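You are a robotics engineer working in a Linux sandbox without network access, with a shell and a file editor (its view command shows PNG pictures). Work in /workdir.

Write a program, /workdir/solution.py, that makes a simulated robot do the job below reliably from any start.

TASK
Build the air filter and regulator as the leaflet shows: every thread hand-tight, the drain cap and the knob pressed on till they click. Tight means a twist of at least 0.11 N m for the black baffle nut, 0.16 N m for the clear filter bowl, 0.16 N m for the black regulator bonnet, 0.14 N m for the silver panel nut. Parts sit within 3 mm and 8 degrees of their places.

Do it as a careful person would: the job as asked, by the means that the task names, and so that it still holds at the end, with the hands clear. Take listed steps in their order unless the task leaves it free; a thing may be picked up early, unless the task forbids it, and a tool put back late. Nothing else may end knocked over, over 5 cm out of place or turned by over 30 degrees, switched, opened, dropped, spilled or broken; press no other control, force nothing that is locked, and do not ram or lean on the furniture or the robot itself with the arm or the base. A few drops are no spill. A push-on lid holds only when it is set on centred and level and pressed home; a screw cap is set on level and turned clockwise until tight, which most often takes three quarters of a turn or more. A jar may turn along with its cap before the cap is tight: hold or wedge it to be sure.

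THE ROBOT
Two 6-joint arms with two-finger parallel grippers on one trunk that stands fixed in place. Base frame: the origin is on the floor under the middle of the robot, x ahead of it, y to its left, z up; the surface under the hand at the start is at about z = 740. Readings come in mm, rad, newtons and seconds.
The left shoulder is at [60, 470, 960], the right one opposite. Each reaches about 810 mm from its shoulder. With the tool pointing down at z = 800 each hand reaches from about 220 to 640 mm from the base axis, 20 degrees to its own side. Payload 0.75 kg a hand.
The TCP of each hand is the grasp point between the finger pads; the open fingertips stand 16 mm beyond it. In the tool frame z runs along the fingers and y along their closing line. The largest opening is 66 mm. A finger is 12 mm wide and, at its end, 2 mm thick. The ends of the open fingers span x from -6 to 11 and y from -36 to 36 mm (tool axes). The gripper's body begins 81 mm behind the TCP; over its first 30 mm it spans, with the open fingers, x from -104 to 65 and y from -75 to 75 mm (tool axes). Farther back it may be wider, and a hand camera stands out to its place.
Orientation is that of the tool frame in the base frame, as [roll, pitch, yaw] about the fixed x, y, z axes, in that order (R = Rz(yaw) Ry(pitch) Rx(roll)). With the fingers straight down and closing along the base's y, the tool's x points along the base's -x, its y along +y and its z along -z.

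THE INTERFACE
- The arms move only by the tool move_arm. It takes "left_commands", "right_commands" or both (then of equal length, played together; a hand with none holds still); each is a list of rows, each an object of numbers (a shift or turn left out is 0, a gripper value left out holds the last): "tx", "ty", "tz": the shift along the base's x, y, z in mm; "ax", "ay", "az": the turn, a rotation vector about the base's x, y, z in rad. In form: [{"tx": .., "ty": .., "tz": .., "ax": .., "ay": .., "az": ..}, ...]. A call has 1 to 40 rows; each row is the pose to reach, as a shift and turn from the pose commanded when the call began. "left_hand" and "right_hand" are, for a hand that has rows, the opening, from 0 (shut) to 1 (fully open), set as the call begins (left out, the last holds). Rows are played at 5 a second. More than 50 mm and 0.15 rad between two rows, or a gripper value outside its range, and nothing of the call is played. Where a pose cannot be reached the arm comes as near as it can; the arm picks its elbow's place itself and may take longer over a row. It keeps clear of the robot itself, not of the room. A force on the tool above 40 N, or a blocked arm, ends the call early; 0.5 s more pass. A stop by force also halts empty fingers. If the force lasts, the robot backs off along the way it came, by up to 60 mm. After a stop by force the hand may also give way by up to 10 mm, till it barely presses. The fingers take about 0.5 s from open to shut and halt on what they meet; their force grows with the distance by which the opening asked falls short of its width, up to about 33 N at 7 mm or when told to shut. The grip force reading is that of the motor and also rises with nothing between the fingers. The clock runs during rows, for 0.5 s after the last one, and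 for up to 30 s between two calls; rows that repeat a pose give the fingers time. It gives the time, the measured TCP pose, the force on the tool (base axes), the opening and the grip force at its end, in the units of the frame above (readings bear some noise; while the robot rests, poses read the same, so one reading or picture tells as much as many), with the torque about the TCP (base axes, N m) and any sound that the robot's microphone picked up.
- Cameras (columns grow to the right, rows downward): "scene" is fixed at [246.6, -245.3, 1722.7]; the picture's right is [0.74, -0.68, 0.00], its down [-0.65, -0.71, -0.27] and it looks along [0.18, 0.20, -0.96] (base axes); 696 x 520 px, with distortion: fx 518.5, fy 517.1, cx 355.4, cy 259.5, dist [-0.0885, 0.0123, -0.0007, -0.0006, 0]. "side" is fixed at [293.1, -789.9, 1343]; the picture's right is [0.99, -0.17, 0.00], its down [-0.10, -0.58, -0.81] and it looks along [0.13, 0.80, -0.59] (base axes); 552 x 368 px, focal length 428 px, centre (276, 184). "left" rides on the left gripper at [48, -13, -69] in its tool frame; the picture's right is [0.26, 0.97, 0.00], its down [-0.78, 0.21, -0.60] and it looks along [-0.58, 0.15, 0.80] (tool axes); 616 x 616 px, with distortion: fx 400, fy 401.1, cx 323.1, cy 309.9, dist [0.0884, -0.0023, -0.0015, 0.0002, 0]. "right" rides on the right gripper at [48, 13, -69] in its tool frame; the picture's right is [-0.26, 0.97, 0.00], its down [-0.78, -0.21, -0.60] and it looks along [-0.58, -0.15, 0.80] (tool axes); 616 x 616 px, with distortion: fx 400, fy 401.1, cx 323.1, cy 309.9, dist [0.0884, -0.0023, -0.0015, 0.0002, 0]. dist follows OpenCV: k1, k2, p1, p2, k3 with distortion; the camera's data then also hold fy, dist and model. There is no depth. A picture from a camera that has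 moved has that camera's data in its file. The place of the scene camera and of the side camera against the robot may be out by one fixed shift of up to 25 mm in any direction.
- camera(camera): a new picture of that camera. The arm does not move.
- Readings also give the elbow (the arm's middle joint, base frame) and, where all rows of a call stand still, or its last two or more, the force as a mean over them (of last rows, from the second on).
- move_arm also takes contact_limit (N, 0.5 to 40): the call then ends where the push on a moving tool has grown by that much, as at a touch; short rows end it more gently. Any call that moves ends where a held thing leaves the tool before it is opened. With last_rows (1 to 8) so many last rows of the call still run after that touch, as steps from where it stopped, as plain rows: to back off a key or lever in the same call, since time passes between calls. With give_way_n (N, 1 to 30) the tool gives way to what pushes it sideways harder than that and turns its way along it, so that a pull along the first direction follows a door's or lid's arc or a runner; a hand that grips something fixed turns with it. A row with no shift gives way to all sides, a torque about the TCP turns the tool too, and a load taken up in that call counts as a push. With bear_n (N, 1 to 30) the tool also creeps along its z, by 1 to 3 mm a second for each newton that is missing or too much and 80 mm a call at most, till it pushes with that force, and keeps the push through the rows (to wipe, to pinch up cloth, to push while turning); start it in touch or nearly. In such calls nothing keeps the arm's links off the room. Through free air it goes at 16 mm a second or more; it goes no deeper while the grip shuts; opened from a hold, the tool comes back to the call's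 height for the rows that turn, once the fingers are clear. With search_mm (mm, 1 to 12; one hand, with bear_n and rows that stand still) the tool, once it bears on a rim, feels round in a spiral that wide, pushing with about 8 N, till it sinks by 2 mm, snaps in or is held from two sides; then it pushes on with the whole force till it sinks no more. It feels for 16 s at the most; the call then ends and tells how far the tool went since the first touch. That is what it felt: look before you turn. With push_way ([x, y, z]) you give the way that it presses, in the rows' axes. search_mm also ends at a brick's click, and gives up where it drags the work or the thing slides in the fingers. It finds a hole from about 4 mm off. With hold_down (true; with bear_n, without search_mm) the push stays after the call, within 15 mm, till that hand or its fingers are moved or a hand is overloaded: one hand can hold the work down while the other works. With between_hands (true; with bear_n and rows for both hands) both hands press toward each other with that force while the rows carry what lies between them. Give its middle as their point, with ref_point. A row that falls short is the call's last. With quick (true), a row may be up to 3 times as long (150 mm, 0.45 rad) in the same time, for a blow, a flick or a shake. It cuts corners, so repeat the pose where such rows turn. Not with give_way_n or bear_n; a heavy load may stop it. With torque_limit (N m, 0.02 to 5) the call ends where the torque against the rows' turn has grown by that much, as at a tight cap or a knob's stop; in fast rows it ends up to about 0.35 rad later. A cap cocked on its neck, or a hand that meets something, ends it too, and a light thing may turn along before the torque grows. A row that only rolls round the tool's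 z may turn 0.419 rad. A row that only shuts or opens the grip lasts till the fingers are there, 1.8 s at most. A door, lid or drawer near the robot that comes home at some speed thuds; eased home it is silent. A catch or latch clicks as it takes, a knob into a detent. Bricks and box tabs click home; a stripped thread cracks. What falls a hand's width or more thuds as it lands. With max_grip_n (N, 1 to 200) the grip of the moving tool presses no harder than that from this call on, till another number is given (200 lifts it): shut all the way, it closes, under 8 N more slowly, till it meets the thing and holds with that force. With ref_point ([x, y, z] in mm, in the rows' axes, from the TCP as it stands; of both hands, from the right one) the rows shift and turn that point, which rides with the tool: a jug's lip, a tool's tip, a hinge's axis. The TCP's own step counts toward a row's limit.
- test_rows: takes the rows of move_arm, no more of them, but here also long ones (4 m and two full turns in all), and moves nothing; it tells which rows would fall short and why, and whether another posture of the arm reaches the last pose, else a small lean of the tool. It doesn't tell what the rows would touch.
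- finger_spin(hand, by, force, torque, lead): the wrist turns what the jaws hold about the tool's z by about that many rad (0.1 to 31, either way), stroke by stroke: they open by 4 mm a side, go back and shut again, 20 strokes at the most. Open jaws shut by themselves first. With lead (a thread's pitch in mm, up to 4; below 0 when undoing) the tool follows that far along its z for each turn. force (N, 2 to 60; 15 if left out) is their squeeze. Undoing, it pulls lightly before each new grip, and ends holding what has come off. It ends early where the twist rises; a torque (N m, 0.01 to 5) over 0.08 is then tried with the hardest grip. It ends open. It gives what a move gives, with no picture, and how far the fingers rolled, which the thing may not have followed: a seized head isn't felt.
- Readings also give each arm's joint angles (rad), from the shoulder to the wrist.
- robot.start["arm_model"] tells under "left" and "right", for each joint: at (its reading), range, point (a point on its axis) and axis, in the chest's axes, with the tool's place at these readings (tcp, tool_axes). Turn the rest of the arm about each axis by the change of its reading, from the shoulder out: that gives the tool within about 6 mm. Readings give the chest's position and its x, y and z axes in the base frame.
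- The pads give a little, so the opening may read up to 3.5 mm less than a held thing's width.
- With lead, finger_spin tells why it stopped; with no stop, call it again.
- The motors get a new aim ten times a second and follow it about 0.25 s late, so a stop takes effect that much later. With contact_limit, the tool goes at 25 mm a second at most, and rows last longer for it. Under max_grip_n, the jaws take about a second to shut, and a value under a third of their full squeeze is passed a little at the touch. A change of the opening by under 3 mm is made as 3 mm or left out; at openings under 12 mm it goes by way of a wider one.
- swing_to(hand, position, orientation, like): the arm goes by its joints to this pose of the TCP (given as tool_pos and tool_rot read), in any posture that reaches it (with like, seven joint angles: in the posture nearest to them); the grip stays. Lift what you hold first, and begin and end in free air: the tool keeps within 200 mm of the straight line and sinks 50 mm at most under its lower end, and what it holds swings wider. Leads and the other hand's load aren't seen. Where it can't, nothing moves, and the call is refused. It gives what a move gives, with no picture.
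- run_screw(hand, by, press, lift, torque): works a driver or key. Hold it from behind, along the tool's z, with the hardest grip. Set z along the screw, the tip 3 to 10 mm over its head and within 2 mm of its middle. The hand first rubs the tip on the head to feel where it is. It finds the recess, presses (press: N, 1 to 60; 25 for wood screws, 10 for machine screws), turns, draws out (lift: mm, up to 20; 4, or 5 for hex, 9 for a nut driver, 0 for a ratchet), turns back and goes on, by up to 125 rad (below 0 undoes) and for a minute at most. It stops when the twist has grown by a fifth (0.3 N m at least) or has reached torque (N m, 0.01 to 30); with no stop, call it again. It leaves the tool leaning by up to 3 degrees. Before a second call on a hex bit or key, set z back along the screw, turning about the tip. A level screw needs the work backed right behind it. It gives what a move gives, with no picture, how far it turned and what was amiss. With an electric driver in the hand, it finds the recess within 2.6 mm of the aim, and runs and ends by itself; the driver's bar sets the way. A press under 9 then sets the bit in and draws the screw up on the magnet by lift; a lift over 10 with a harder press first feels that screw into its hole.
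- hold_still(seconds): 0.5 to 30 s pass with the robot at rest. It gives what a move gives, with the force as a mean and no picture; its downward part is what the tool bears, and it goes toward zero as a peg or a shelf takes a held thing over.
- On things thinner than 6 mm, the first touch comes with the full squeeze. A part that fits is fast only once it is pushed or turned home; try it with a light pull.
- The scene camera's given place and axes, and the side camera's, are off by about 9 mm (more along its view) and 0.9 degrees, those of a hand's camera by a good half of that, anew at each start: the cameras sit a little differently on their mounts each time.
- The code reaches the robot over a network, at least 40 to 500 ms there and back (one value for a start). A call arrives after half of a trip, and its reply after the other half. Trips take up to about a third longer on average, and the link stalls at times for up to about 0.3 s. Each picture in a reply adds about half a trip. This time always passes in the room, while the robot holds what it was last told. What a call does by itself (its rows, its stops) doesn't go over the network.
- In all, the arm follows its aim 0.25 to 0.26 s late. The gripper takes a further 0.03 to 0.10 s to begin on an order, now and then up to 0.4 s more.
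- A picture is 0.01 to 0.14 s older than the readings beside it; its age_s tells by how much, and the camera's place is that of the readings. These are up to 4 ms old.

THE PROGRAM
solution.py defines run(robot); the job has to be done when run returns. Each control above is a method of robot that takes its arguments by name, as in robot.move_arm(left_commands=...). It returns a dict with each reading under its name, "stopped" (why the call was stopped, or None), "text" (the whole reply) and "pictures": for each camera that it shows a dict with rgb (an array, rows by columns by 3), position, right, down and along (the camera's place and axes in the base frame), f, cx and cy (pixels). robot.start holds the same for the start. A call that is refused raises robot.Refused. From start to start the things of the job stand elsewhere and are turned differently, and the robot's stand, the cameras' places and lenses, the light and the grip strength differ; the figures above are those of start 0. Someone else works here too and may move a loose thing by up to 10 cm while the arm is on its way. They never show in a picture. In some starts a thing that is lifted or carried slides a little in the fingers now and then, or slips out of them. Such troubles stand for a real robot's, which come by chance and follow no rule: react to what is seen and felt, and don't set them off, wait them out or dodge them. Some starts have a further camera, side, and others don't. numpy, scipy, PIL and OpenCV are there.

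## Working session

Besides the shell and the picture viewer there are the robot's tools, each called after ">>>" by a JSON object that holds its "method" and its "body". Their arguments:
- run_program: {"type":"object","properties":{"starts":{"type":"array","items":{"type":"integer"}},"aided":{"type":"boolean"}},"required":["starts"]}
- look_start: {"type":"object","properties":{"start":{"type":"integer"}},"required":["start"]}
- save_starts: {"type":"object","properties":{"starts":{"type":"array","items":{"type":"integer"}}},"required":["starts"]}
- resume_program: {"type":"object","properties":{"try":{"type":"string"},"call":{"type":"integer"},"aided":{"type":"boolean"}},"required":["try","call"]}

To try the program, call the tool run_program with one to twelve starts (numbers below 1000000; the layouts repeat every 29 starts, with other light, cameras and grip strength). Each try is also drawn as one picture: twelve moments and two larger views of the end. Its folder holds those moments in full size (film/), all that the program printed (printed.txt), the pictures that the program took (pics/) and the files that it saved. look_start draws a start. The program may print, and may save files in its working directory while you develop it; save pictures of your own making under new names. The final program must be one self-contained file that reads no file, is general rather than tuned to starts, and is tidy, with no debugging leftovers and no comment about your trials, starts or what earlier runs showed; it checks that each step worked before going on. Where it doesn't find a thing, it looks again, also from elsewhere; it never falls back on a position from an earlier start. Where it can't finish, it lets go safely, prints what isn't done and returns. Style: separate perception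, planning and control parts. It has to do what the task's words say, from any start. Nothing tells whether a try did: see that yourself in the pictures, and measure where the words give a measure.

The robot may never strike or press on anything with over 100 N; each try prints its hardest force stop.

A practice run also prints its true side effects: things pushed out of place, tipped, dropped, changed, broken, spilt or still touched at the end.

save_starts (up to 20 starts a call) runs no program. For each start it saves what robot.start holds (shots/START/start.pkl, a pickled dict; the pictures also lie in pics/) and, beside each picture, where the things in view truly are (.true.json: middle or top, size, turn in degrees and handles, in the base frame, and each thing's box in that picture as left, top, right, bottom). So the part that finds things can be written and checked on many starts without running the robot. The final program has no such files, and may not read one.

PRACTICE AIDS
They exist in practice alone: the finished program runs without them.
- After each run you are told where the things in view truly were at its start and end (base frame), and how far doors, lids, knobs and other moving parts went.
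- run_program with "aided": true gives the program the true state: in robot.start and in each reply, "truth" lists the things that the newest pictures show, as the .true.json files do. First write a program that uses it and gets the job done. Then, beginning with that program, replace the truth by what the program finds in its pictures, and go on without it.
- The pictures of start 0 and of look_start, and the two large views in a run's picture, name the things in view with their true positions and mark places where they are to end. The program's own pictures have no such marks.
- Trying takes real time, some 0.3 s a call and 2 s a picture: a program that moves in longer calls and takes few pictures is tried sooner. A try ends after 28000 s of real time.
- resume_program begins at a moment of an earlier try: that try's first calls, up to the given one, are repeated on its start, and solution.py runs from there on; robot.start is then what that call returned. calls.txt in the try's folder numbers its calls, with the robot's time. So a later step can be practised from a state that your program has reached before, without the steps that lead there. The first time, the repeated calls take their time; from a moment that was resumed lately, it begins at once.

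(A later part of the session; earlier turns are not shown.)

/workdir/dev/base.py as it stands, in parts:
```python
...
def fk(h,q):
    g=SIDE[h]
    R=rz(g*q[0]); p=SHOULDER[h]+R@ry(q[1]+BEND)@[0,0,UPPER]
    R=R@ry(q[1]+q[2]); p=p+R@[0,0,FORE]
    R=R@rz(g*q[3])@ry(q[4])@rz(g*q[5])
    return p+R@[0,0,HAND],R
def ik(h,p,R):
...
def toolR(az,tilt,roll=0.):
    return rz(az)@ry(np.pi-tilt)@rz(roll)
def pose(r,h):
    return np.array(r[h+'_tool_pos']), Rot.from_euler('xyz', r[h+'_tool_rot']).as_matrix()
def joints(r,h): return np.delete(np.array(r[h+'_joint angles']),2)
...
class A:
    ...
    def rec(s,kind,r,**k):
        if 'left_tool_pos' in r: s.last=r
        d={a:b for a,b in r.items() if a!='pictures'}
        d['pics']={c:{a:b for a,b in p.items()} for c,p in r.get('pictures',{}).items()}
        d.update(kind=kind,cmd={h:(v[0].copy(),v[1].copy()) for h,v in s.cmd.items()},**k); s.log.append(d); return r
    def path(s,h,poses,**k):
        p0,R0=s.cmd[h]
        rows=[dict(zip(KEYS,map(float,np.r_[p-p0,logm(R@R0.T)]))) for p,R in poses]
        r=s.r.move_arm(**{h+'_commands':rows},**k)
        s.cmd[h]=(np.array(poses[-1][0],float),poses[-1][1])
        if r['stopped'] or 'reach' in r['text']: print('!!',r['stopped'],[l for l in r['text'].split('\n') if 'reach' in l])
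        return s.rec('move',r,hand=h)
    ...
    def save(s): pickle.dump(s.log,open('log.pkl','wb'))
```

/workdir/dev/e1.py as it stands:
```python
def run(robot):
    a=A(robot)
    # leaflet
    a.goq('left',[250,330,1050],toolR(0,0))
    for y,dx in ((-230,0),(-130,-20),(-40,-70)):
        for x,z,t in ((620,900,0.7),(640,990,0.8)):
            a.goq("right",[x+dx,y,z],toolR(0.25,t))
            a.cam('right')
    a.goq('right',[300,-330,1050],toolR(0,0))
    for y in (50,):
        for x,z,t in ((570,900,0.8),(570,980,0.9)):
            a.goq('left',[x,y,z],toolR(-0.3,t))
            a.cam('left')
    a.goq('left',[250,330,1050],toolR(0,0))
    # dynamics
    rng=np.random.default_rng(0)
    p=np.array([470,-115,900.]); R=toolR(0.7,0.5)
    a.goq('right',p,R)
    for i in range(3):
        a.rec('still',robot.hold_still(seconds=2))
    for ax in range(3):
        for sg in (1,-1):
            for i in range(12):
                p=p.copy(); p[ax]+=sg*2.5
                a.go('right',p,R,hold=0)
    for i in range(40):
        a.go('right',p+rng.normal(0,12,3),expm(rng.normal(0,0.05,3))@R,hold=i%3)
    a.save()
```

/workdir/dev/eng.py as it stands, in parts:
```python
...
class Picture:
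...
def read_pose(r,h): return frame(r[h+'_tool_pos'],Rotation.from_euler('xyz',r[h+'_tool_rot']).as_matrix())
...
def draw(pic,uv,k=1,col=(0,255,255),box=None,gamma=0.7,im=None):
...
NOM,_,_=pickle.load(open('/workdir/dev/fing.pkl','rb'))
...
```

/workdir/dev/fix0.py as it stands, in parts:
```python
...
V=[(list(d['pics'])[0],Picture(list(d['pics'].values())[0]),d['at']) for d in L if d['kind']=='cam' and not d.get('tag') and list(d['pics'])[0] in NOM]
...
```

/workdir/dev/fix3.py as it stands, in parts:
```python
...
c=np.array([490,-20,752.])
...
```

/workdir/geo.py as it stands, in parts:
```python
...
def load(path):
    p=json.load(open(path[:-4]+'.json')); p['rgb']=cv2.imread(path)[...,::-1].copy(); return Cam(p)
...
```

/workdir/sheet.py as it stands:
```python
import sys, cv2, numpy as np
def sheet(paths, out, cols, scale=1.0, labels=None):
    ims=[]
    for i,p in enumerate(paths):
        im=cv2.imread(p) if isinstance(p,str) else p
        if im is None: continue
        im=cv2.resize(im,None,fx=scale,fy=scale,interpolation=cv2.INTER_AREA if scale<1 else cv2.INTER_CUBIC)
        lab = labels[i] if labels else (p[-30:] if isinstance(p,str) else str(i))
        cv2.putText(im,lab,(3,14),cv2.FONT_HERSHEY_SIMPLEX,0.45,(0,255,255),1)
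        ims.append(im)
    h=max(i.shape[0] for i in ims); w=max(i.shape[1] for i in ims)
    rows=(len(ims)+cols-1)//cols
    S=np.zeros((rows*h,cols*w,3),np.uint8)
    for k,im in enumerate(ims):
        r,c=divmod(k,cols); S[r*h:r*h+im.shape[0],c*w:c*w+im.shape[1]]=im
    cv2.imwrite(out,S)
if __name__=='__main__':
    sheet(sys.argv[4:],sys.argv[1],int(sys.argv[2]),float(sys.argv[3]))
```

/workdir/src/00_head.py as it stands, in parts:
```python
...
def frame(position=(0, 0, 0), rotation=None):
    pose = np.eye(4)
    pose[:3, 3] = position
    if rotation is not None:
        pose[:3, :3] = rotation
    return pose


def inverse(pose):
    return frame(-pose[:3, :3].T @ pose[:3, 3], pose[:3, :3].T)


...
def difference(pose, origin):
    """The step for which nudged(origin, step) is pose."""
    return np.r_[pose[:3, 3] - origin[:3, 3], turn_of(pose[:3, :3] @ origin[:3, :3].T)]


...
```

View /workdir/start0/pics/000_scene.png

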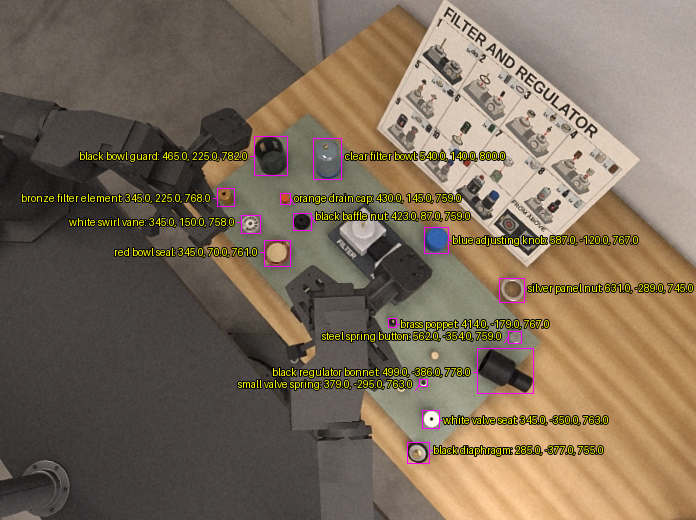

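View /workdir/start0/pics/000_side.png

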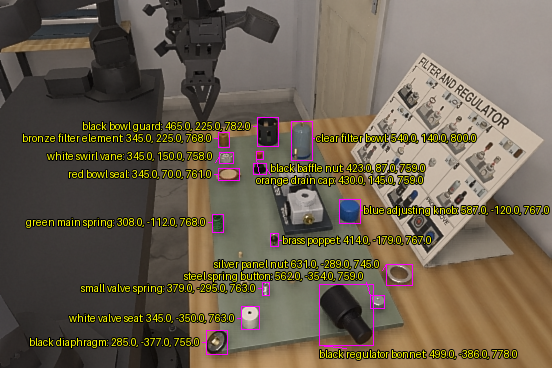

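```bash
cd /workdir && ls runs/005_start0 runs/005_start0/pics | head -40; ls v | head -50; cat shots/0/pics/000_side.true.json | head -c 2500
```

```text
runs/005_start0:
calls.txt
film
film.png
log.pkl
pics
printed.txt
solution.py

runs/005_start0/pics:
000_left.json
000_left.png
000_right.json
000_right.png
000_scene.json
000_scene.png
000_side.json
000_side.png
003_right.json
003_right.png
006_right.json
006_right.png
008_right.json
008_right.png
010_right.json
010_right.png
013_right.json
013_right.png
015_right.json
015_right.png
019_left.json
019_left.png
021_left.json
021_left.png
a.png
b.png
{"time_s": 0.0, "things": [{"name": "red bowl seal", "centre": [345.0, 70.0, 761.0], "size": [50.0, 50.0, 5.0], "yaw": -90.0, "tilt": 0, "foot_top_z": [759.0, 764.0], "box": [218, 168, 239, 180]}, {"name": "white swirl vane", "centre": [345.0, 150.0, 758.0], "size": [33.0, 31.0, 12.0], "yaw": -90.0, "tilt": 0, "foot_top_z": [752.0, 764.0], "box": [219, 152, 233, 163]}, {"name": "bronze filter element", "centre": [345.0, 225.0, 768.0], "size": [26.0, 25.0, 32.0], "yaw": -90.0, "tilt": 0, "foot_top_z": [752.0, 784.0], "box": [218, 132, 229, 147]}, {"name": "black bowl guard", "centre": [465.0, 225.0, 782.0], "size": [57.0, 57.0, 60.0], "yaw": -90.0, "tilt": 0, "foot_top_z": [752.0, 812.0], "box": [257, 117, 278, 146]}, {"name": "small valve spring", "centre": [379.0, -295.0, 763.0], "size": [13.0, 13.0, 22.0], "yaw": -123.0, "tilt": 0, "foot_top_z": [752.0, 774.0], "box": [262, 282, 269, 295]}, {"name": "brass poppet", "centre": [414.0, -179.0, 767.0], "size": [16.0, 16.0, 30.0], "yaw": 104.0, "tilt": 0, "foot_top_z": [752.0, 782.0], "box": [270, 233, 278, 246]}, {"name": "white valve seat", "centre": [345.0, -350.0, 763.0], "size": [28.0, 28.0, 23.0], "yaw": -90.0, "tilt": 0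, "foot_top_z": [752.0, 775.0], "box": [241, 306, 259, 329]}, {"name": "black diaphragm", "centre": [285.0, -377.0, 755.0], "size": [39.0, 37.0, 15.0], "yaw": -58.0, "tilt": 28, "foot_top_z": [736.0, 774.0], "box": [206, 330, 227, 354]}, {"name": "green main spring", "centre": [308.0, -112.0, 768.0], "size": [22.0, 21.0, 32.0], "yaw": 42.0, "tilt": 0, "foot_top_z": [752.0, 784.0], "box": [212, 214, 223, 232]}, {"name": "steel spring button", "centre": [562.0, -354.0, 759.0], "size": [22.0, 22.0, 15.0], "yaw": 127.0, "tilt": 0, "foot_top_z": [752.0, 767.0], "box": [370, 295, 384, 308]}, {"name": "black baffle nut", "centre": [423.0, 87.0, 759.0], "size": [34.0, 32.0, 15.0], "yaw": -124.0, "tilt": 0, "foot_top_z": [752.0, 767.0], "box": [253, 163, 266, 174]}, {"name": "clear filter bowl", "centre": [540.0, 140.0, 800.0], "size": [50.0, 50.0, 96.0], "yaw": -90.0, "tilt": 0, "foot_top_z": [752.0, 848.0], "box": [291, 121, 312, 160]}, {"name": "orange drain cap", "centre": [430.0, 145.0, 759.0], "size": [18.0, 18.0, 15.0], "yaw": -90.0, "tilt": 0, "foot_top_z": [752.0, 767.0], "box": [256, 151, 263, 159]}, {"name": "black regulator bonnet", "centre": [499.0, -386.0, 778.0], "size": [53.0, 53.0, 89.0], "yaw": -69.0, "tilt": 90, "foot_top_z": [752.0, 805.0], "box": [319, 284, 373, 345]}, {"name
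```

```bash
cd /workdir && python3 sheet.py v/a.png 3 1 runs/005_start0/pics/003_right.png runs/005_start0/pics/006_right.png runs/005_start0/pics/008_right.png runs/005_start0/pics/010_right.png runs/005_start0/pics/013_right.png runs/005_start0/pics/015_right.png
```

```text
(no output)
```

View /workdir/v/a.png

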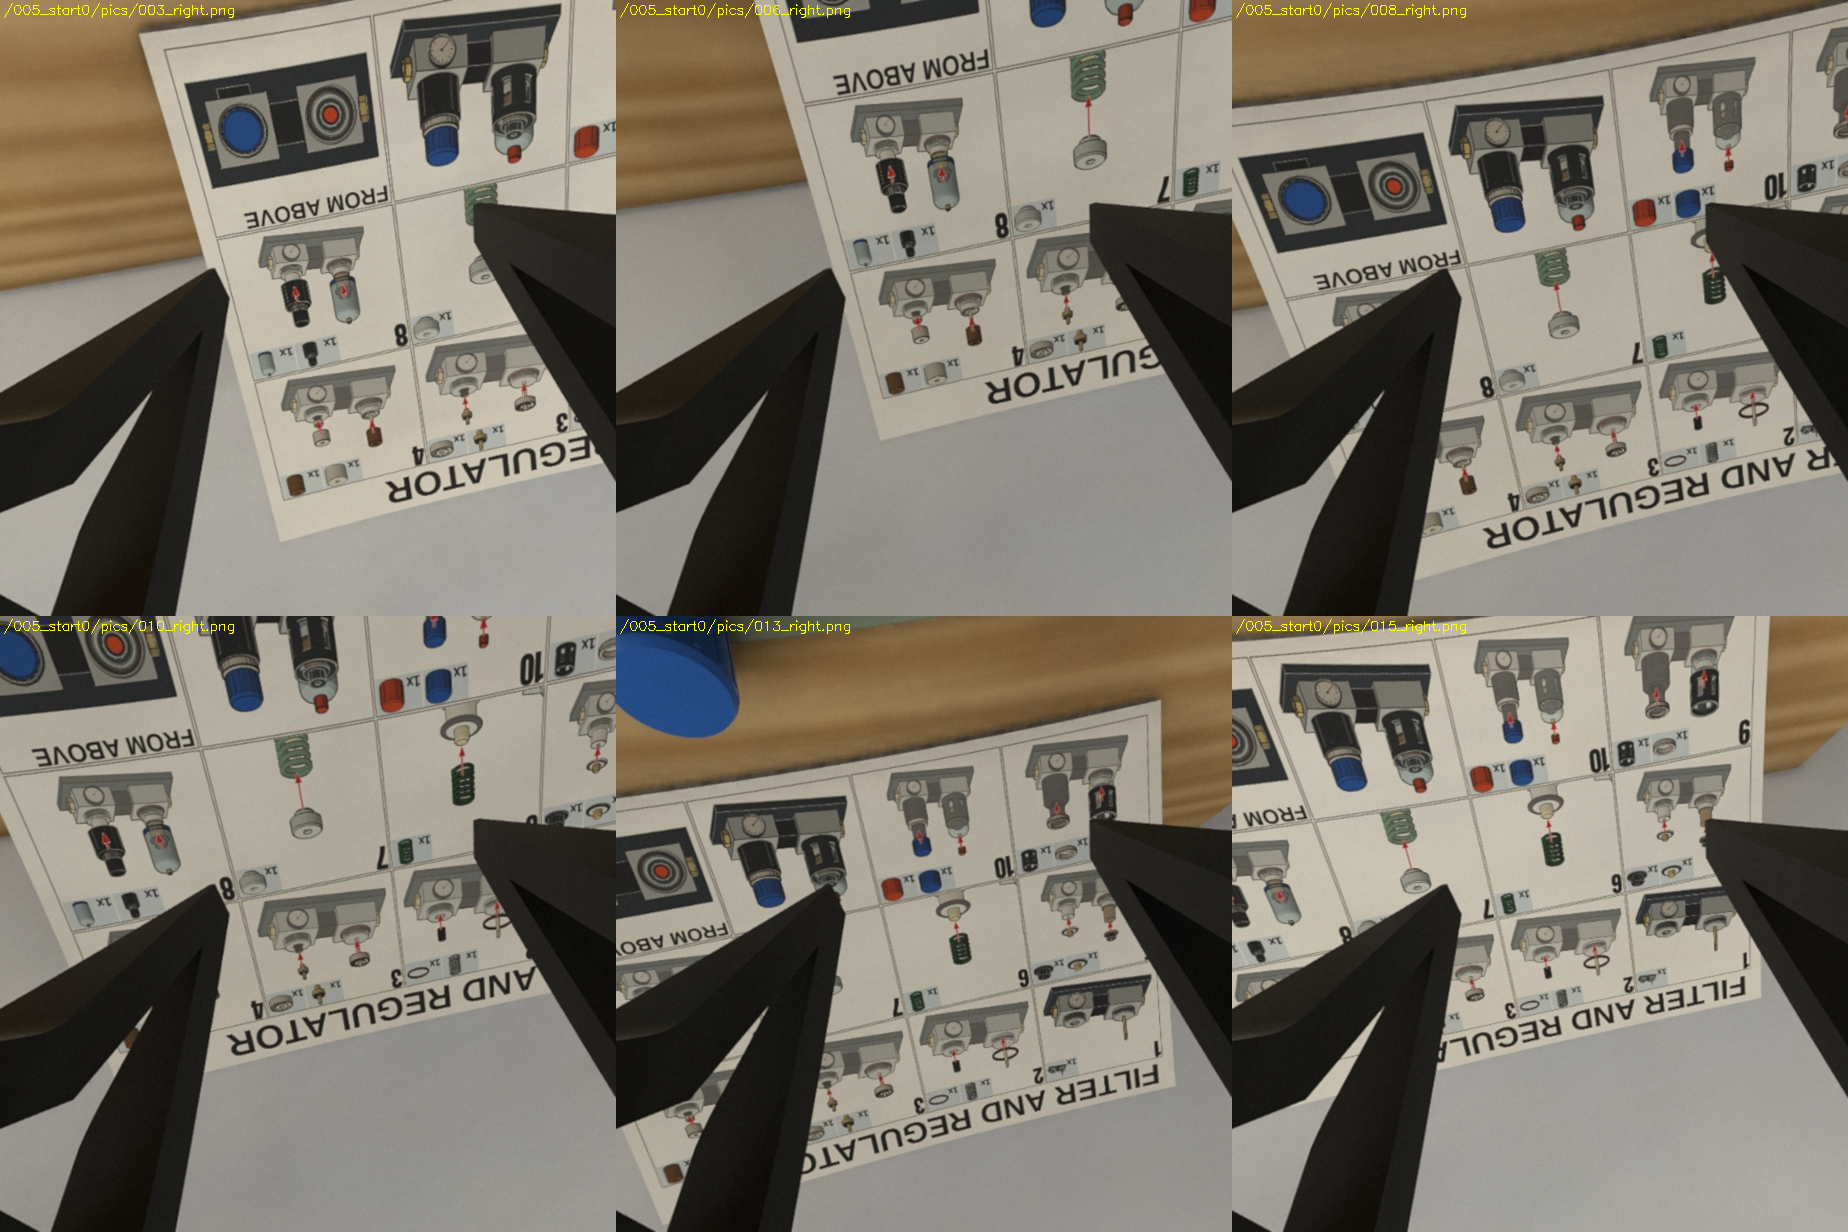

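```bash
cd /workdir && cat dev/fix1.py dev/fix2.py | head -70; python3 -c "
import sys; sys.path[:0]=['dev','.']
from fix0 import *
print(len(V)); import pickle; r=pickle.load(open('dev/fix.pkl','rb')); print(type(r)); print({k:round(float(v),2) for k,v in r[0].items()})
sheet([draw(V[i][1],[]) for i in (2,8,20,27)],'v/a.png',2,1.25)
"
```

```text
from fix0 import *
from ba import *
G.update(px0=439,px1=541,py0=-110,py1=75,mx1=592,gy=-66,gax=447,gar=16,sz=876,hy2=30,hx2=30,hx=31,hy=31,gaz=784,bz=803,bz2=803,fz=815,gz=815)
read=[]
for h,p,_ in V: p.pose=p.pose@inverse(NOM[h])@MOUNT0[h]; read.append(p.pose.copy())
B=build(G)
for h,p,_ in V:
    P,T,O,ID=samples(B,p.pose[:3,3]); v=visible(p,B,P,O,h); coarse(p,P[v],T[v],55,3.)
free=[k for k in G if k not in('fx','fy')]
adjust(V,G,free,build,samples,visible,[(12,0)]*3+[(12,1)]*5+[(8,1)]*4+[(5,1)]*4+[(3,1)]*4,read)
pickle.dump((G,[p.pose for _,p,_ in V],read),open('dev/fix.pkl','wb'))
B=build(G); ims=[]
for i in (0,2,8,15,20,27):
    h,p,_=V[i]
    P,T,O,ID=samples(B,p.pose[:3,3]); ims.append(draw(p,p.project(P[visible(p,B,P,O,h)]),box=(0,0,616,420)))
sheet(ims,'v/a.png',3,1)
from fix0 import *
import base
G,poses,read=pickle.load(open('dev/fix.pkl','rb'))
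c=np.array([490,-20,752.])
for hand in ('right','left'):
  D=[]
  for (h,p,at),T,R in zip(V,poses,read):
    if h!=hand: continue
    T=T.copy(); T[:3,3]=c+(T[:3,3]-c)*1.012
    t=T@inverse(MOUNT0[h]); r=R@inverse(MOUNT0[h])
    q=base.ik(h,r[:3,3],r[:3,:3]); qt=base.ik(h,t[:3,3],t[:3,:3]); d=difference(t,r)
    print(h[0],q,d[:3].round(1),np.degrees(d[3:]).round(1),'tool',(r[:3,:3].T@d[:3]).round(1),np.degrees(r[:3,:3].T@d[3:]).round(1),'dq',np.degrees(qt-q).round(1) if qt is not None else None)
30
<class 'tuple'>
{'px0': 440.93, 'px1': 538.83, 'py0': -110.75, 'py1': 76.26, 'pz': 767.0, 'fx': 490.0, 'fy': 30.0, 'gy': -64.73, 'hx': 31.61, 'hy': 31.67, 'bz': 803.08, 'rad': 3.97, 'fr': 21.25, 'fz': 815.39, 'gr': 21.15, 'gz': 815.86, 'bore': 6.89, 'sr': 2.81, 'sz': 876.02, 'gaz': 786.72, 'gar': 15.55, 'gax': 449.18, 'cx': 19.12, 'cz': 796.29, 'mx0': 309.22, 'mx1': 593.9, 'my0': -308.13, 'my1': 309.13, 'hy2': 31.71, 'hx2': 31.56, 'bz2': 803.24}
```

View /workdir/v/a.png

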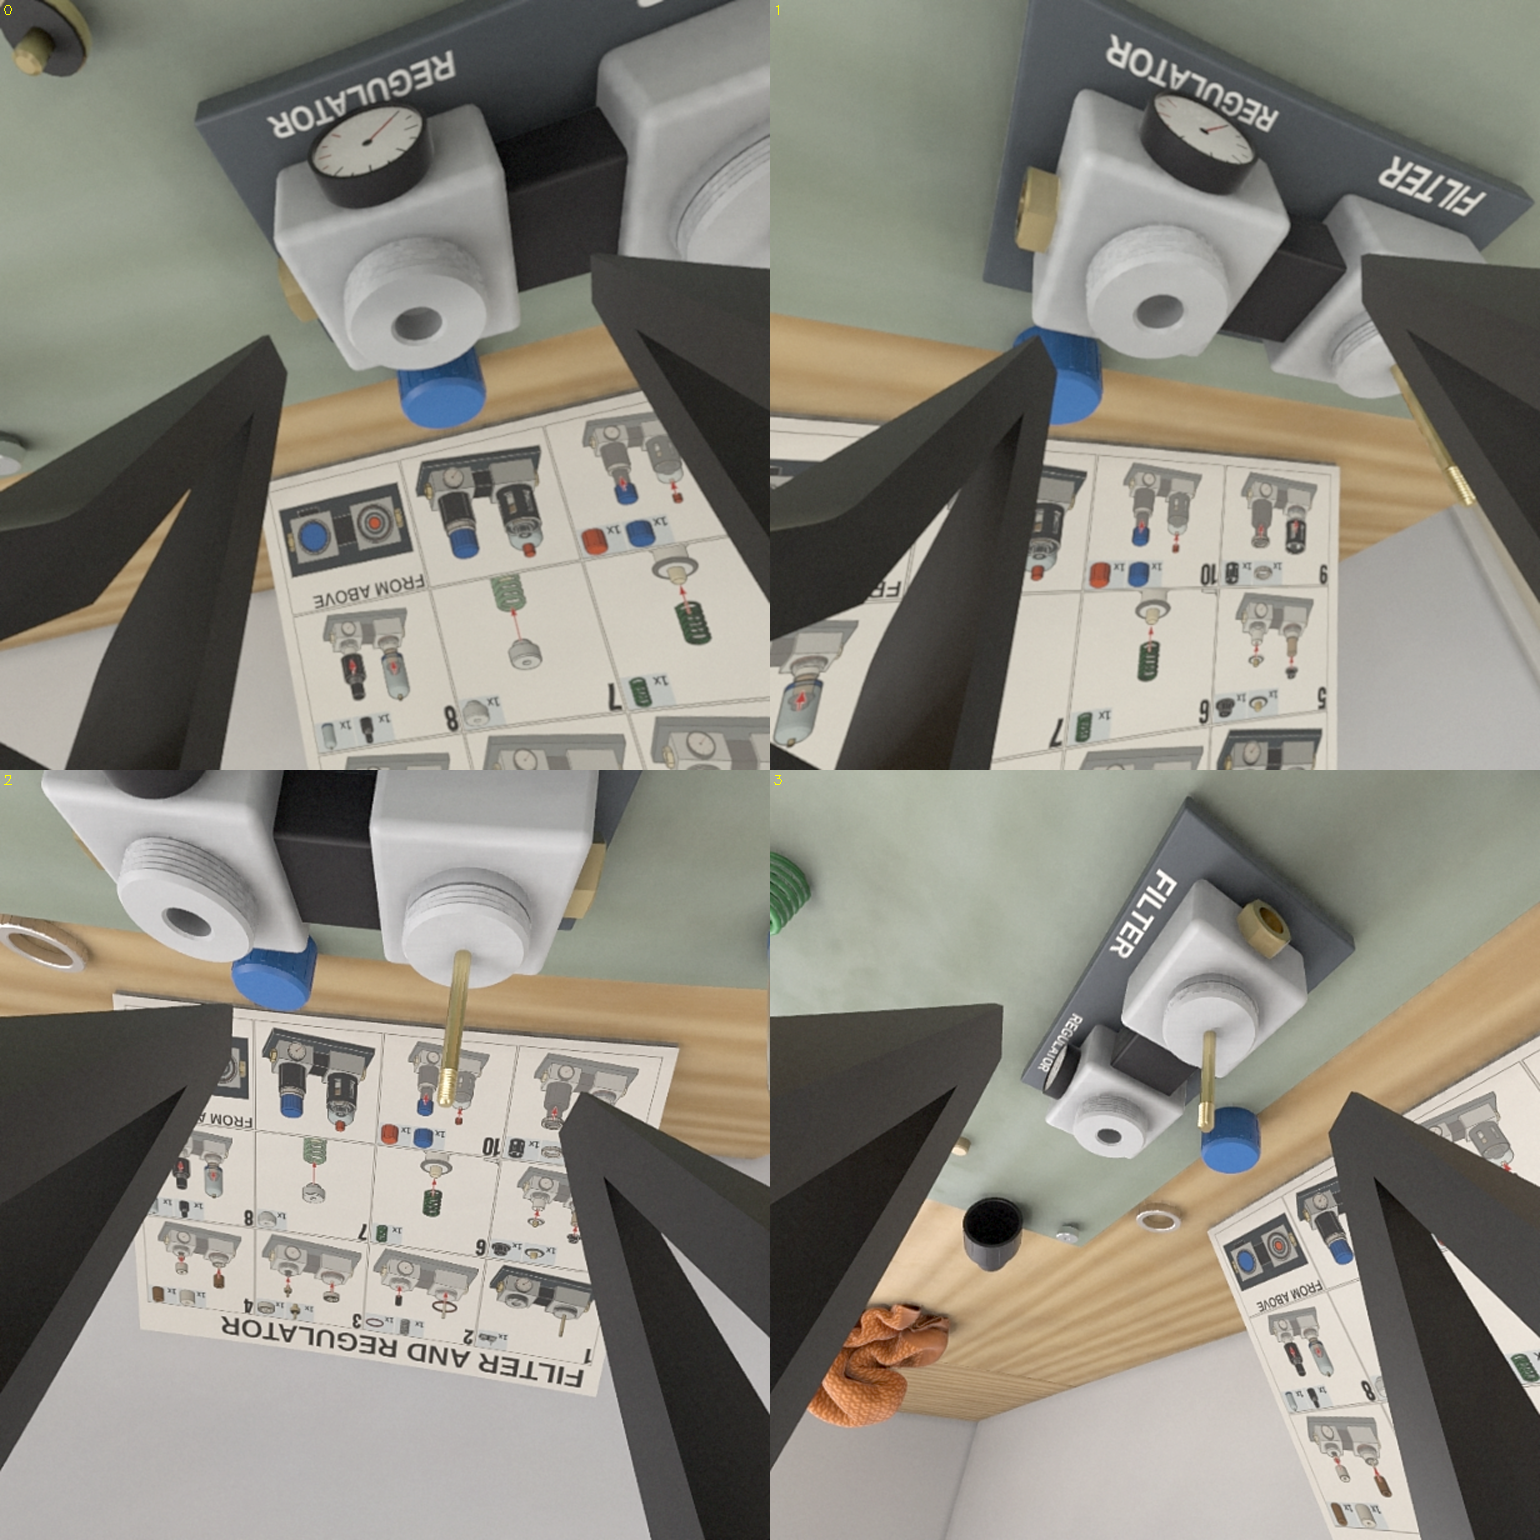

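```bash
cd /workdir && cat > /tmp/t.py <<'E'
import sys; sys.path[:0]=['dev','.']
from eng import *
import base
D=[]
for run in ('006','007'):
    L=pickle.load(open(f'runs/{run}_start0/log.pkl','rb'))
    for d in L:
        if d['kind']=='cam' and list(d['pics'])[0] in NOM:
            h=list(d['pics'])[0]; pd=d['pics'][h]; at=d['at']
            p=Picture(pd); c=p.pose@inverse(NOM[h]); t=read_pose(at,h); q=base.joints(at,h); f=frame(*base.fk(h,q))
            qt=base.ik(h,t[:3,3],t[:3,:3]); qc=base.ik(h,c[:3,3],c[:3,:3])
            D.append(np.r_[difference(c,t),difference(f,t),difference(f,c),qt-q,qc-q])
D=np.array(D); D[:,[3,4,5,9,10,11,15,16,17]]*=1000; D[:,18:]*=1000
print(pd['position'],pd['right'],at[h+'_tool_pos'],at[h+'_tool_rot'],at[h+'_joint angles'],pd.keys(),pd.get('age_s'))
for n,i in (('cam-tool',0),('fk-tool',6),('fk-cam',12),('qt-q',18),('qc-q',24)): print(n,D[:,i:i+6].mean(0),D[:,i:i+6].std(0),np.median(abs(D[:,i:i+6]-np.median(D[:,i:i+6],0)),0)*1.48)
E
python3 /tmp/t.py; cat dev/fix3.py | head -50
```

```text
[397.5 206.8 948.3] [ 0.39  0.9  -0.17] [469.1, 170.4, 922.7] [-3.127, 0.651, 2.532] [0.632, 0.241, 0.0, 1.874, 0.002, 0.375, 0.016] dict_keys(['position', 'right', 'down', 'along', 'f', 'cx', 'cy', 'fy', 'dist', 'model', 'age_s', 'rgb']) 0.024
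cam-tool [-0.01  0.02  0.11  0.39 -1.35  0.47] [0.15 0.16 0.16 0.67 0.68 0.88] [0.15 0.17 0.15 0.68 0.69 0.79]
fk-tool [-0.07 -0.   -0.01  0.03  0.27  0.18] [0.27 0.27 0.33 1.09 1.04 1.37] [0.29 0.23 0.34 1.18 1.08 1.35]
fk-cam [-0.06 -0.02 -0.12 -0.36  1.62 -0.29] [0.27 0.3  0.32 1.15 0.96 1.29] [0.26 0.32 0.29 1.08 0.94 1.33]
qt-q [-0.09 -0.05  0.25 -1.41 -0.45  2.21] [0.67 0.73 1.12 5.69 1.28 5.82] [0.75 0.64 1.   1.86 1.09 2.17]
qc-q [ 0.2  -0.68  1.22 -5.51 -1.4   6.05] [ 0.68  0.82  0.99 11.58  1.19 11.68] [0.68 0.71 0.99 2.99 1.36 2.81]
from fix0 import *
import base
G,poses,read=pickle.load(open('dev/fix.pkl','rb'))
c=np.array([490,-20,752.])
def model(h,q,x,sg):
    a=q[1]+.196; b=q[1]+q[2]; R=base.fk(h,q)[1]
    zr=R[:2,2]@[np.cos(q[0]),base.SIDE[h]*np.sin(q[0])]
    t2=np.sin(a)*1.+np.sin(b)*.6+zr*.15; t3=np.sin(b)*.6+zr*.15
    dq=x[:6]+np.array([0,x[15]*t2,x[16]*t3,0,x[17]*zr,0])+x[18:24]*sg
    p,R=base.fk(h,q+dq); return frame(p+x[12:15],R)@frame(x[6:9],turn(x[9:12]))
for name,S in (('joints',np.r_[[.03]*6,[1e-3]*3,[1e-5]*3,[1e-3]*3,[1e-5]*3,[1e-5]*6]),('+tool',np.r_[[.03]*6,[3]*3,[.02]*3,[1e-3]*3,[1e-5]*3,[1e-5]*6]),('+base',np.r_[[.03]*6,[3]*3,[.02]*3,[4]*3,[1e-5]*3,[1e-5]*6]),('+sag',np.r_[[.03]*6,[3]*3,[.02]*3,[4]*3,[.02]*3,[1e-5]*6]),('+lash',np.r_[[.03]*6,[3]*3,[.02]*3,[4]*3,[.02]*3,[.01]*6])):
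 for hand in ('right','left'):
  D=[]
  for (h,p,at),T,R,d in zip(V,poses,read,[d for d in L if d['kind']=='cam' and not d.get('tag')]):
    if h!=hand: continue
    T=T.copy(); T[:3,3]=c+(T[:3,3]-c)*1.012
    t=T@inverse(MOUNT0[h]); r=R@inverse(MOUNT0[h]); q=base.ik(h,r[:3,3],r[:3,:3])
    sg=np.sign(base.ik(h,*d['cmd'][h])+[0,.009,.011,0,0,0]-q)
    D.append((q,t,sg))
  W=np.r_[[.4]*3,[.002]*3]
  f=lambda x:np.r_[np.concatenate([difference(model(hand,q,x,sg),t)/W for q,t,sg in D]),x/S]
  r=least_squares(f,np.zeros(24),x_scale=S); x=r.x; e=r.fun[:-24].reshape(-1,6)*W
  print(name,hand,'rms',e[:,:3].std(0),np.degrees(e[:,3:].std(0)),'dq',np.degrees(x[:6]),'tool',x[6:9],np.degrees(x[9:12]),'base',x[12:15],'sag',np.degrees(x[15:18]),'lash',np.degrees(x[18:]))
```

```bash
cd /workdir && cat dev/e1.py | tail -25; cat > /tmp/t.py <<'E'
import sys; sys.path[:0]=['dev','.']
from eng import *
import base
L=pickle.load(open(f'runs/005_start0/log.pkl','rb'))
prev=None
for d in L:
    if d['kind']=='cam' or 'right_tool_pos' not in d: continue
    h='right'; t=read_pose(d,h); q=base.ik(h,t[:3,3],t[:3,:3]); c=base.ik(h,*d['cmd'][h])
    if q is None or c is None: continue
    if prev is not None and d['time_s']>45: print(d['kind'][:4],'%.1f'%d['time_s'],'dc',((c-prev[1])*1e3).round(0),'dq',((q-prev[0])*1e3).round(1),'e',((q-c)*1e3).round(0))
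    prev=q,c
E
python3 /tmp/t.py | head -60
```

```text
    a.goq('left',[250,330,1050],toolR(0,0))
    for y,dx in ((-230,0),(-130,-20),(-40,-70)):
        for x,z,t in ((620,900,0.7),(640,990,0.8)):
            a.goq("right",[x+dx,y,z],toolR(0.25,t))
            a.cam('right')
    a.goq('right',[300,-330,1050],toolR(0,0))
    for y in (50,):
        for x,z,t in ((570,900,0.8),(570,980,0.9)):
            a.goq('left',[x,y,z],toolR(-0.3,t))
            a.cam('left')
    a.goq('left',[250,330,1050],toolR(0,0))
    # dynamics
    rng=np.random.default_rng(0)
    p=np.array([470,-115,900.]); R=toolR(0.7,0.5)
    a.goq('right',p,R)
    for i in range(3):
        a.rec('still',robot.hold_still(seconds=2))
    for ax in range(3):
        for sg in (1,-1):
            for i in range(12):
                p=p.copy(); p[ax]+=sg*2.5
                a.go('right',p,R,hold=0)
    for i in range(40):
        a.go('right',p+rng.normal(0,12,3),expm(rng.normal(0,0.05,3))@R,hold=i%3)
    a.save()
move 45.3 dc [ 3. -6. 10. -3. -4.  5.] dq [ 3.4 -0.2 11.  -5.7 -6.1  9.1] e [ -9.   7.   4.  29.   3. -30.]
move 46.0 dc [ 3. -6. 10. -3. -4.  5.] dq [ 2.7  0.8  6.5 -2.3 -0.4  4.1] e [ -9.  13.   1.  29.   6. -31.]
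move 46.8 dc [ 3. -6. 10. -3. -4.  5.] dq [ 2.7 -0.1 10.4 -2.1 -3.4  3.9] e [-10.  19.   1.  30.   7. -32.]
move 47.5 dc [ 3. -6. 10. -3. -4.  5.] dq [ 3.6 -0.6  9.3 -2.6 -4.9  5.1] e [-10.  24.   1.  30.   6. -33.]
move 48.3 dc [ 4. -6. 10. -3. -4.  5.] dq [ 4.5 -0.5  7.7 -2.6 -2.4  5.2] e [ -9.  30.  -1.  30.   8. -33.]
move 49.0 dc [ 4. -6. 10. -3. -4.  5.] dq [ 3.2  0.1  8.  -3.1 -3.1  6.2] e [ -9.  36.  -3.  30.   9. -32.]
move 49.8 dc [ 4. -6. 10. -3. -4.  6.] dq [ 2.4 -7.7 12.1 -1.5 -6.4  3.3] e [-11.  34.  -1.  31.   6. -34.]
move 50.5 dc [ 4. -6. 10. -3. -4.  6.] dq [ 4.7 -6.9  6.5 -3.6  0.2  7.1] e [ -9.  32.  -3.  31.  10. -33.]
move 51.3 dc [ 4. -6.  9. -3. -4.  6.] dq [ 4.8 -4.8  8.2 -7.  -3.5  9.9] e [ -8.  33.  -5.  27.  10. -29.]
move 52.0 dc [ 4. -6.  9. -3. -4.  6.] dq [ 1.8 -5.7 10.5 -1.3 -4.8  2.7] e [-10.  33.  -4.  29.   9. -32.]
move 52.8 dc [ 4.  5. -8. -3.  3.  6.] dq [ 4.8 -1.4  2.7 -3.7 -1.4  7.3] e [-10.  27.   7.  28.   5. -31.]
move 53.5 dc [ 4.  5. -8. -3.  3.  6.] dq [ 4.  -0.3 -0.7 -1.4 -1.1  4.8] e [-10.  22.  15.  30.   0. -33.]
move 54.3 dc [ 4.  5. -8. -3.  3.  6.] dq [ 4.8  0.5 -9.4 -3.9  3.8  7.4] e [ -9.  17.  14.  30.   1. -32.]
move 55.0 dc [ 4.  5. -8. -3.  3.  6.] dq [ 2.2 -0.1 -6.4 -0.3  3.5  0.4] e [-11.  12.  16.  33.   1. -37.]
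move 55.8 dc [ 4.  5. -8. -3.  4.  6.] dq [ 5.6  0.8 -8.6 -4.5  3.8  8.6] e [ -9.   8.  16.  31.   1. -35.]
move 56.6 dc [ 4.  5. -9. -3.  4.  6.] dq [ 3.2 -0.9 -6.8 -4.4  0.8  8.1] e [-10.   2.  17.  30.  -2. -33.]
move 57.3 dc [ 4.  5. -9. -3.  4.  6.] dq [ 4.6  0.8 -8.4 -3.7  4.7  7. ] e [-10.  -2.  17.  30.  -1. -32.]
move 58.1 dc [ 4.  5. -9. -3.  4.  6.] dq [ 4.5 -0.7 -7.8 -3.8  3.6  6.9] e [ -9.  -8.  18.  29.  -1. -31.]
move 58.8 dc [ 4.  5. -9. -3.  4.  6.] dq [  4.5   6.  -13.9  -3.6   5.9   6.7] e [ -9.  -8.  13.  28.   1. -30.]
move 59.6 dc [ 4.  5. -9. -3.  4.  6.] dq [ 4.9  4.7 -5.1 -4.1 -1.6  7.6] e [ -8.  -8.  17.  27.  -4. -28.]
move 60.3 dc [ 4.  5. -9. -3.  4.  6.] dq [ 4.2  2.6 -8.9 -3.2  6.3  6.2] e [ -7. -11.  17.  27.  -2. -27.]
move 61.1 dc [ 4.  5. -9. -3.  4.  6.] dq [ 3.8  5.7 -7.9 -2.9  2.2  5.6] e [ -8. -10.  18.  27.  -3. -27.]
move 61.8 dc [-4. -5.  9.  3. -4. -6.] dq [ 0.   0.1  0.1 -0.1 -0.2 -1.7] e [ -4.  -5.   9.  24.   0. -23.]
move 62.6 dc [-4. -5.  9.  3. -4. -6.] dq [-0.9  0.6 -0.6  2.6  1.9 -2.9] e [ -1.   1.  -0.  24.   6. -21.]
move 63.3 dc [-4. -5.  9.  3. -4. -6.] dq [-5.4  0.4 10.6  3.1 -2.  -8.7] e [ -2.   7.   2.  24.   8. -24.]
move 64.1 dc [-4. -5.  9.  3. -4. -6.] dq [-3.4 -1.6 10.5  2.5 -8.  -4.9] e [ -2.  10.   3.  23.   4. -23.]
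move 64.8 dc [-4. -5.  9.  3. -4. -6.] dq [-3.5  0.6  4.4  3.2  1.  -3.8] e [ -1.  16.  -1.  23.   8. -21.]
move 65.6 dc [-4. -5.  9.  3. -4. -6.] dq [-4.5  0.3 12.6  3.6 -8.  -6.7] e [ -1.  21.   3.  24.   4. -22.]
move 66.4 dc [-4. -5.  9.  3. -4. -6.] dq [-3.  -0.9  5.8  2.6  0.  -4.7] e [ -0.  26.   0.  23.   8. -20.]
move 67.1 dc [-4. -5.  8.  3. -4. -6.] dq [ -7.    0.4   8.2   8.7  -3.6 -15. ] e [ -3.  31.   0.  29.   7. -29.]
move 67.9 dc [-4. -5.  8.  3. -3. -6.] dq [-2.2 -4.4  7.1  1.7 -2.7 -3.3] e [ -1.  32.  -1.  27.   8. -26.]
move 68.6 dc [-4. -5.  8.  3. -3. -6.] dq [-5.2 -5.3  9.4  4.  -4.1 -7.9] e [ -3.  31.  -0.  28.   7. -28.]
move 69.4 dc [-4. -5.  8.  3. -3. -6.] dq [-4.9 -5.   8.5  2.2 -3.5 -4.4] e [ -3.  31.   0.  27.   7. -26.]
move 70.1 dc [-4. -5.  8.  3. -3. -6.] dq [-2.9 -5.9 11.2  2.3 -5.3 -4.4] e [ -2.  30.   3.  26.   5. -24.]
move 70.9 dc [ 0. -4. -3.  0.  7. -0.] dq [-0.4 -3.8 -0.5  0.2  1.3 -0.6] e [ -2.  30.   6.  26.  -0. -24.]
move 71.6 dc [ 0. -4. -3.  0.  7. -0.] dq [-0.6 -2.4 -0.8 -1.3  6.1  0.5] e [ -3.  31.   8.  24.  -1. -23.]
move 72.4 dc [ 0. -4. -3.  0.  7. -0.] dq [-0.3 -2.6  0.5  0.2  6.2 -0.4] e [ -3.  32.  12.  24.  -2. -24.]
move 73.1 dc [ 0. -4. -3.  0.  7. -0.] dq [-0.  -5.   0.6  1.6  7.3 -1.3] e [ -3.  31.  16.  26.  -1. -25.]
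move 73.9 dc [ 0. -3. -4.  0.  7. -0.] dq [ 0.1 -5.2 -1.5 -0.2  6.6  0.3] e [ -3.  29.  18.  26.  -2. -24.]
move 74.7 dc [ 0. -3. -4.  0.  7. -0.] dq [ 0.1 -4.  -2.7 -0.2  6.7  0.4] e [ -3.  29.  19.  25.  -2. -24.]
move 75.4 dc [ 0. -3. -4.  0.  7. -0.] dq [-0.3 -1.8 -3.7  0.1  5.5 -0.3] e [ -3.  30.  19.  25.  -3. -24.]
move 76.2 dc [ 0. -3. -4.  0.  7. -0.] dq [ 0.1 -1.6 -7.3 -0.2 10.9  0.3] e [ -3.  32.  15.  25.   0. -24.]
move 76.9 dc [ 0. -3. -4.  0.  7. -0.] dq [ 0.2 -5.5 -2.8 -0.5  6.3 -1.2] e [ -3.  30.  16.  24.  -0. -25.]
move 77.7 dc [ 0. -3. -4.  0.  7. -0.] dq [ 0.4 -0.2 -5.6 -0.4  5.8  0.7] e [ -3.  33.  15.  24.  -2. -24.]
move 78.4 dc [ 0. -3. -4.  0.  7. -0.] dq [ 0.1 -4.3 -1.3 -0.1  5.7  0.2] e [ -3.  32.  17.  24.  -3. -23.]
move 79.2 dc [ 0. -3. -4.  0.  7. -0.] dq [-0.3 -3.4 -3.5  0.1  7.  -0.3] e [ -3.  31.  18.  24.  -3. -24.]
move 79.9 dc [ 0.  3.  4. -0. -7.  0.] dq [-0.1 -0.3 -0.9  0.1  1.3 -0.2] e [ -3.  28.  13.  24.   5. -24.]
move 80.7 dc [ 0.  3.  4. -0. -7.  0.] dq [ 0.  -0.  -0.2 -0.  -4.8 -0. ] e [ -3.  25.   9.  24.   7. -24.]
move 81.4 dc [ 0.  3.  4. -0. -7.  0.] dq [-0.3 -0.9  1.2  1.8 -7.3 -1.7] e [ -3.  21.   6.  26.   7. -26.]
move 82.2 dc [ 0.  3.  4. -0. -7.  0.] dq [-0.   0.4 -1.6 -1.4 -3.8  2.8] e [ -3.  18.   1.  24.  10. -23.]
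move 82.9 dc [ 0.  3.  4. -0. -7.  0.] dq [-0.2 -0.1  1.8 -1.4 -6.7  0.9] e [ -3.  14.  -1.  23.  11. -23.]
move 83.8 dc [ 0.  3.  4. -0. -7.  0.] dq [-1.8 -0.1  1.2  2.9 -5.1 -3.9] e [ -5.  11.  -4.  26.  13. -27.]
move 84.5 dc [ 0.  3.  4. -0. -7.  0.] dq [ 0.5  0.8  3.8 -0.3 -8.5  0.7] e [ -5.   8.  -3.  26.  11. -26.]
move 85.3 dc [ 0.  3.  4. -0. -7.  0.] dq [  0.5  -1.6   9.9  -1.9 -11.3   1.8] e [ -4.   3.   3.  24.   7. -24.]
move 86.1 dc [ 0.  4.  3. -0. -7.  0.] dq [ 0.1  1.   2.  -0.  -7.   0.1] e [ -4.   1.   1.  24.   7. -25.]
move 86.8 dc [ 0.  4.  3. -0. -7.  0.] dq [-0.5  0.2  1.5  2.1 -4.7 -2.2] e [ -5.  -3.  -0.  27.   9. -27.]
move 87.6 dc [ 0.  4.  3. -0. -7.  0.] dq [ 0.1 -0.2  6.6  0.  -9.4 -0. ] e [ -5.  -7.   3.  27.   7. -27.]
move 88.3 dc [ 0.  4.  3. -0. -7.  0.] dq [ 0.1 -0.3  3.4 -1.8 -5.1  1.5] e [ -4. -11.   3.  25.   8. -26.]
move 89.1 dc [ -4. -20.  13.  -3. -17. -23.] dq [ -3.3  -0.2  18.1   3.3 -24.7 -27.7] e [ -4.   9.   8.  31.   1. -30.]
move 90.0 dc [  25.   98. -119. -110.   66.   97.] dq [  22.    74.9 -103.5 -112.1   58.4   98.4] e [ -7. -14.  24.  29.  -8. -29.]Exception ignored on flushing sys.stdout:
BrokenPipeError: [Errno 32] Broken pipe
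```

```bash
cd /workdir && cat > dev/e4.py <<'E'
def swing(a,h,p,R):
    e=Rot.from_matrix(R).as_euler('xyz').round(3); p=np.round(p,1)
    r=a.r.swing_to(hand=h,position=[float(x) for x in p],orientation=[float(x) for x in e])
    a.cmd[h]=(np.array(p,float),Rot.from_euler('xyz',e).as_matrix()); return a.rec('swing',r,hand=h)
def run(robot):
    a=A(robot); rng=np.random.default_rng(0); t0=time.time()
    r=swing(a,'left',[250,330,1050],toolR(0,0)); print(r['text'])
    r=robot.test_rows(right_commands=[dict(tx=10),dict(tx=900)]); print({k:v for k,v in r.items()})
    for k,(p,R) in enumerate((([470,-115,930.],toolR(0.7,0.25)),([480,-60,930.],toolR(0.3,0.6)),([330,-300,880.],toolR(0.5,0.0)))):
        swing(a,'right',p,R); c=ik('right',*a.cmd['right']); s=np.ones(6)
        for i in range(70):
            s*=np.where(rng.random(6)<np.array([.2,.1,.13,.07,.2,.07]),-1,1)
            off=c-ik('right',np.array(p),R); s=np.where(abs(off)>np.array([.04,.06,.05,.09,.05,.09]),-np.sign(off),s)
            c=c+s*rng.choice([.001,.002,.004,.008,.016])*np.array([1,1.3,1.2,2,1,2])
            a.path('right',[fk('right',c)]); a.log[-1]['k']=k
            if i%23==22:
                for j in range(2): a.rec('still',robot.hold_still(seconds=3),k=k)
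    print('real',time.time()-t0)
    a.save()
E
cat dev/base.py dev/e4.py > solution.py
```

```text
(no output)
```

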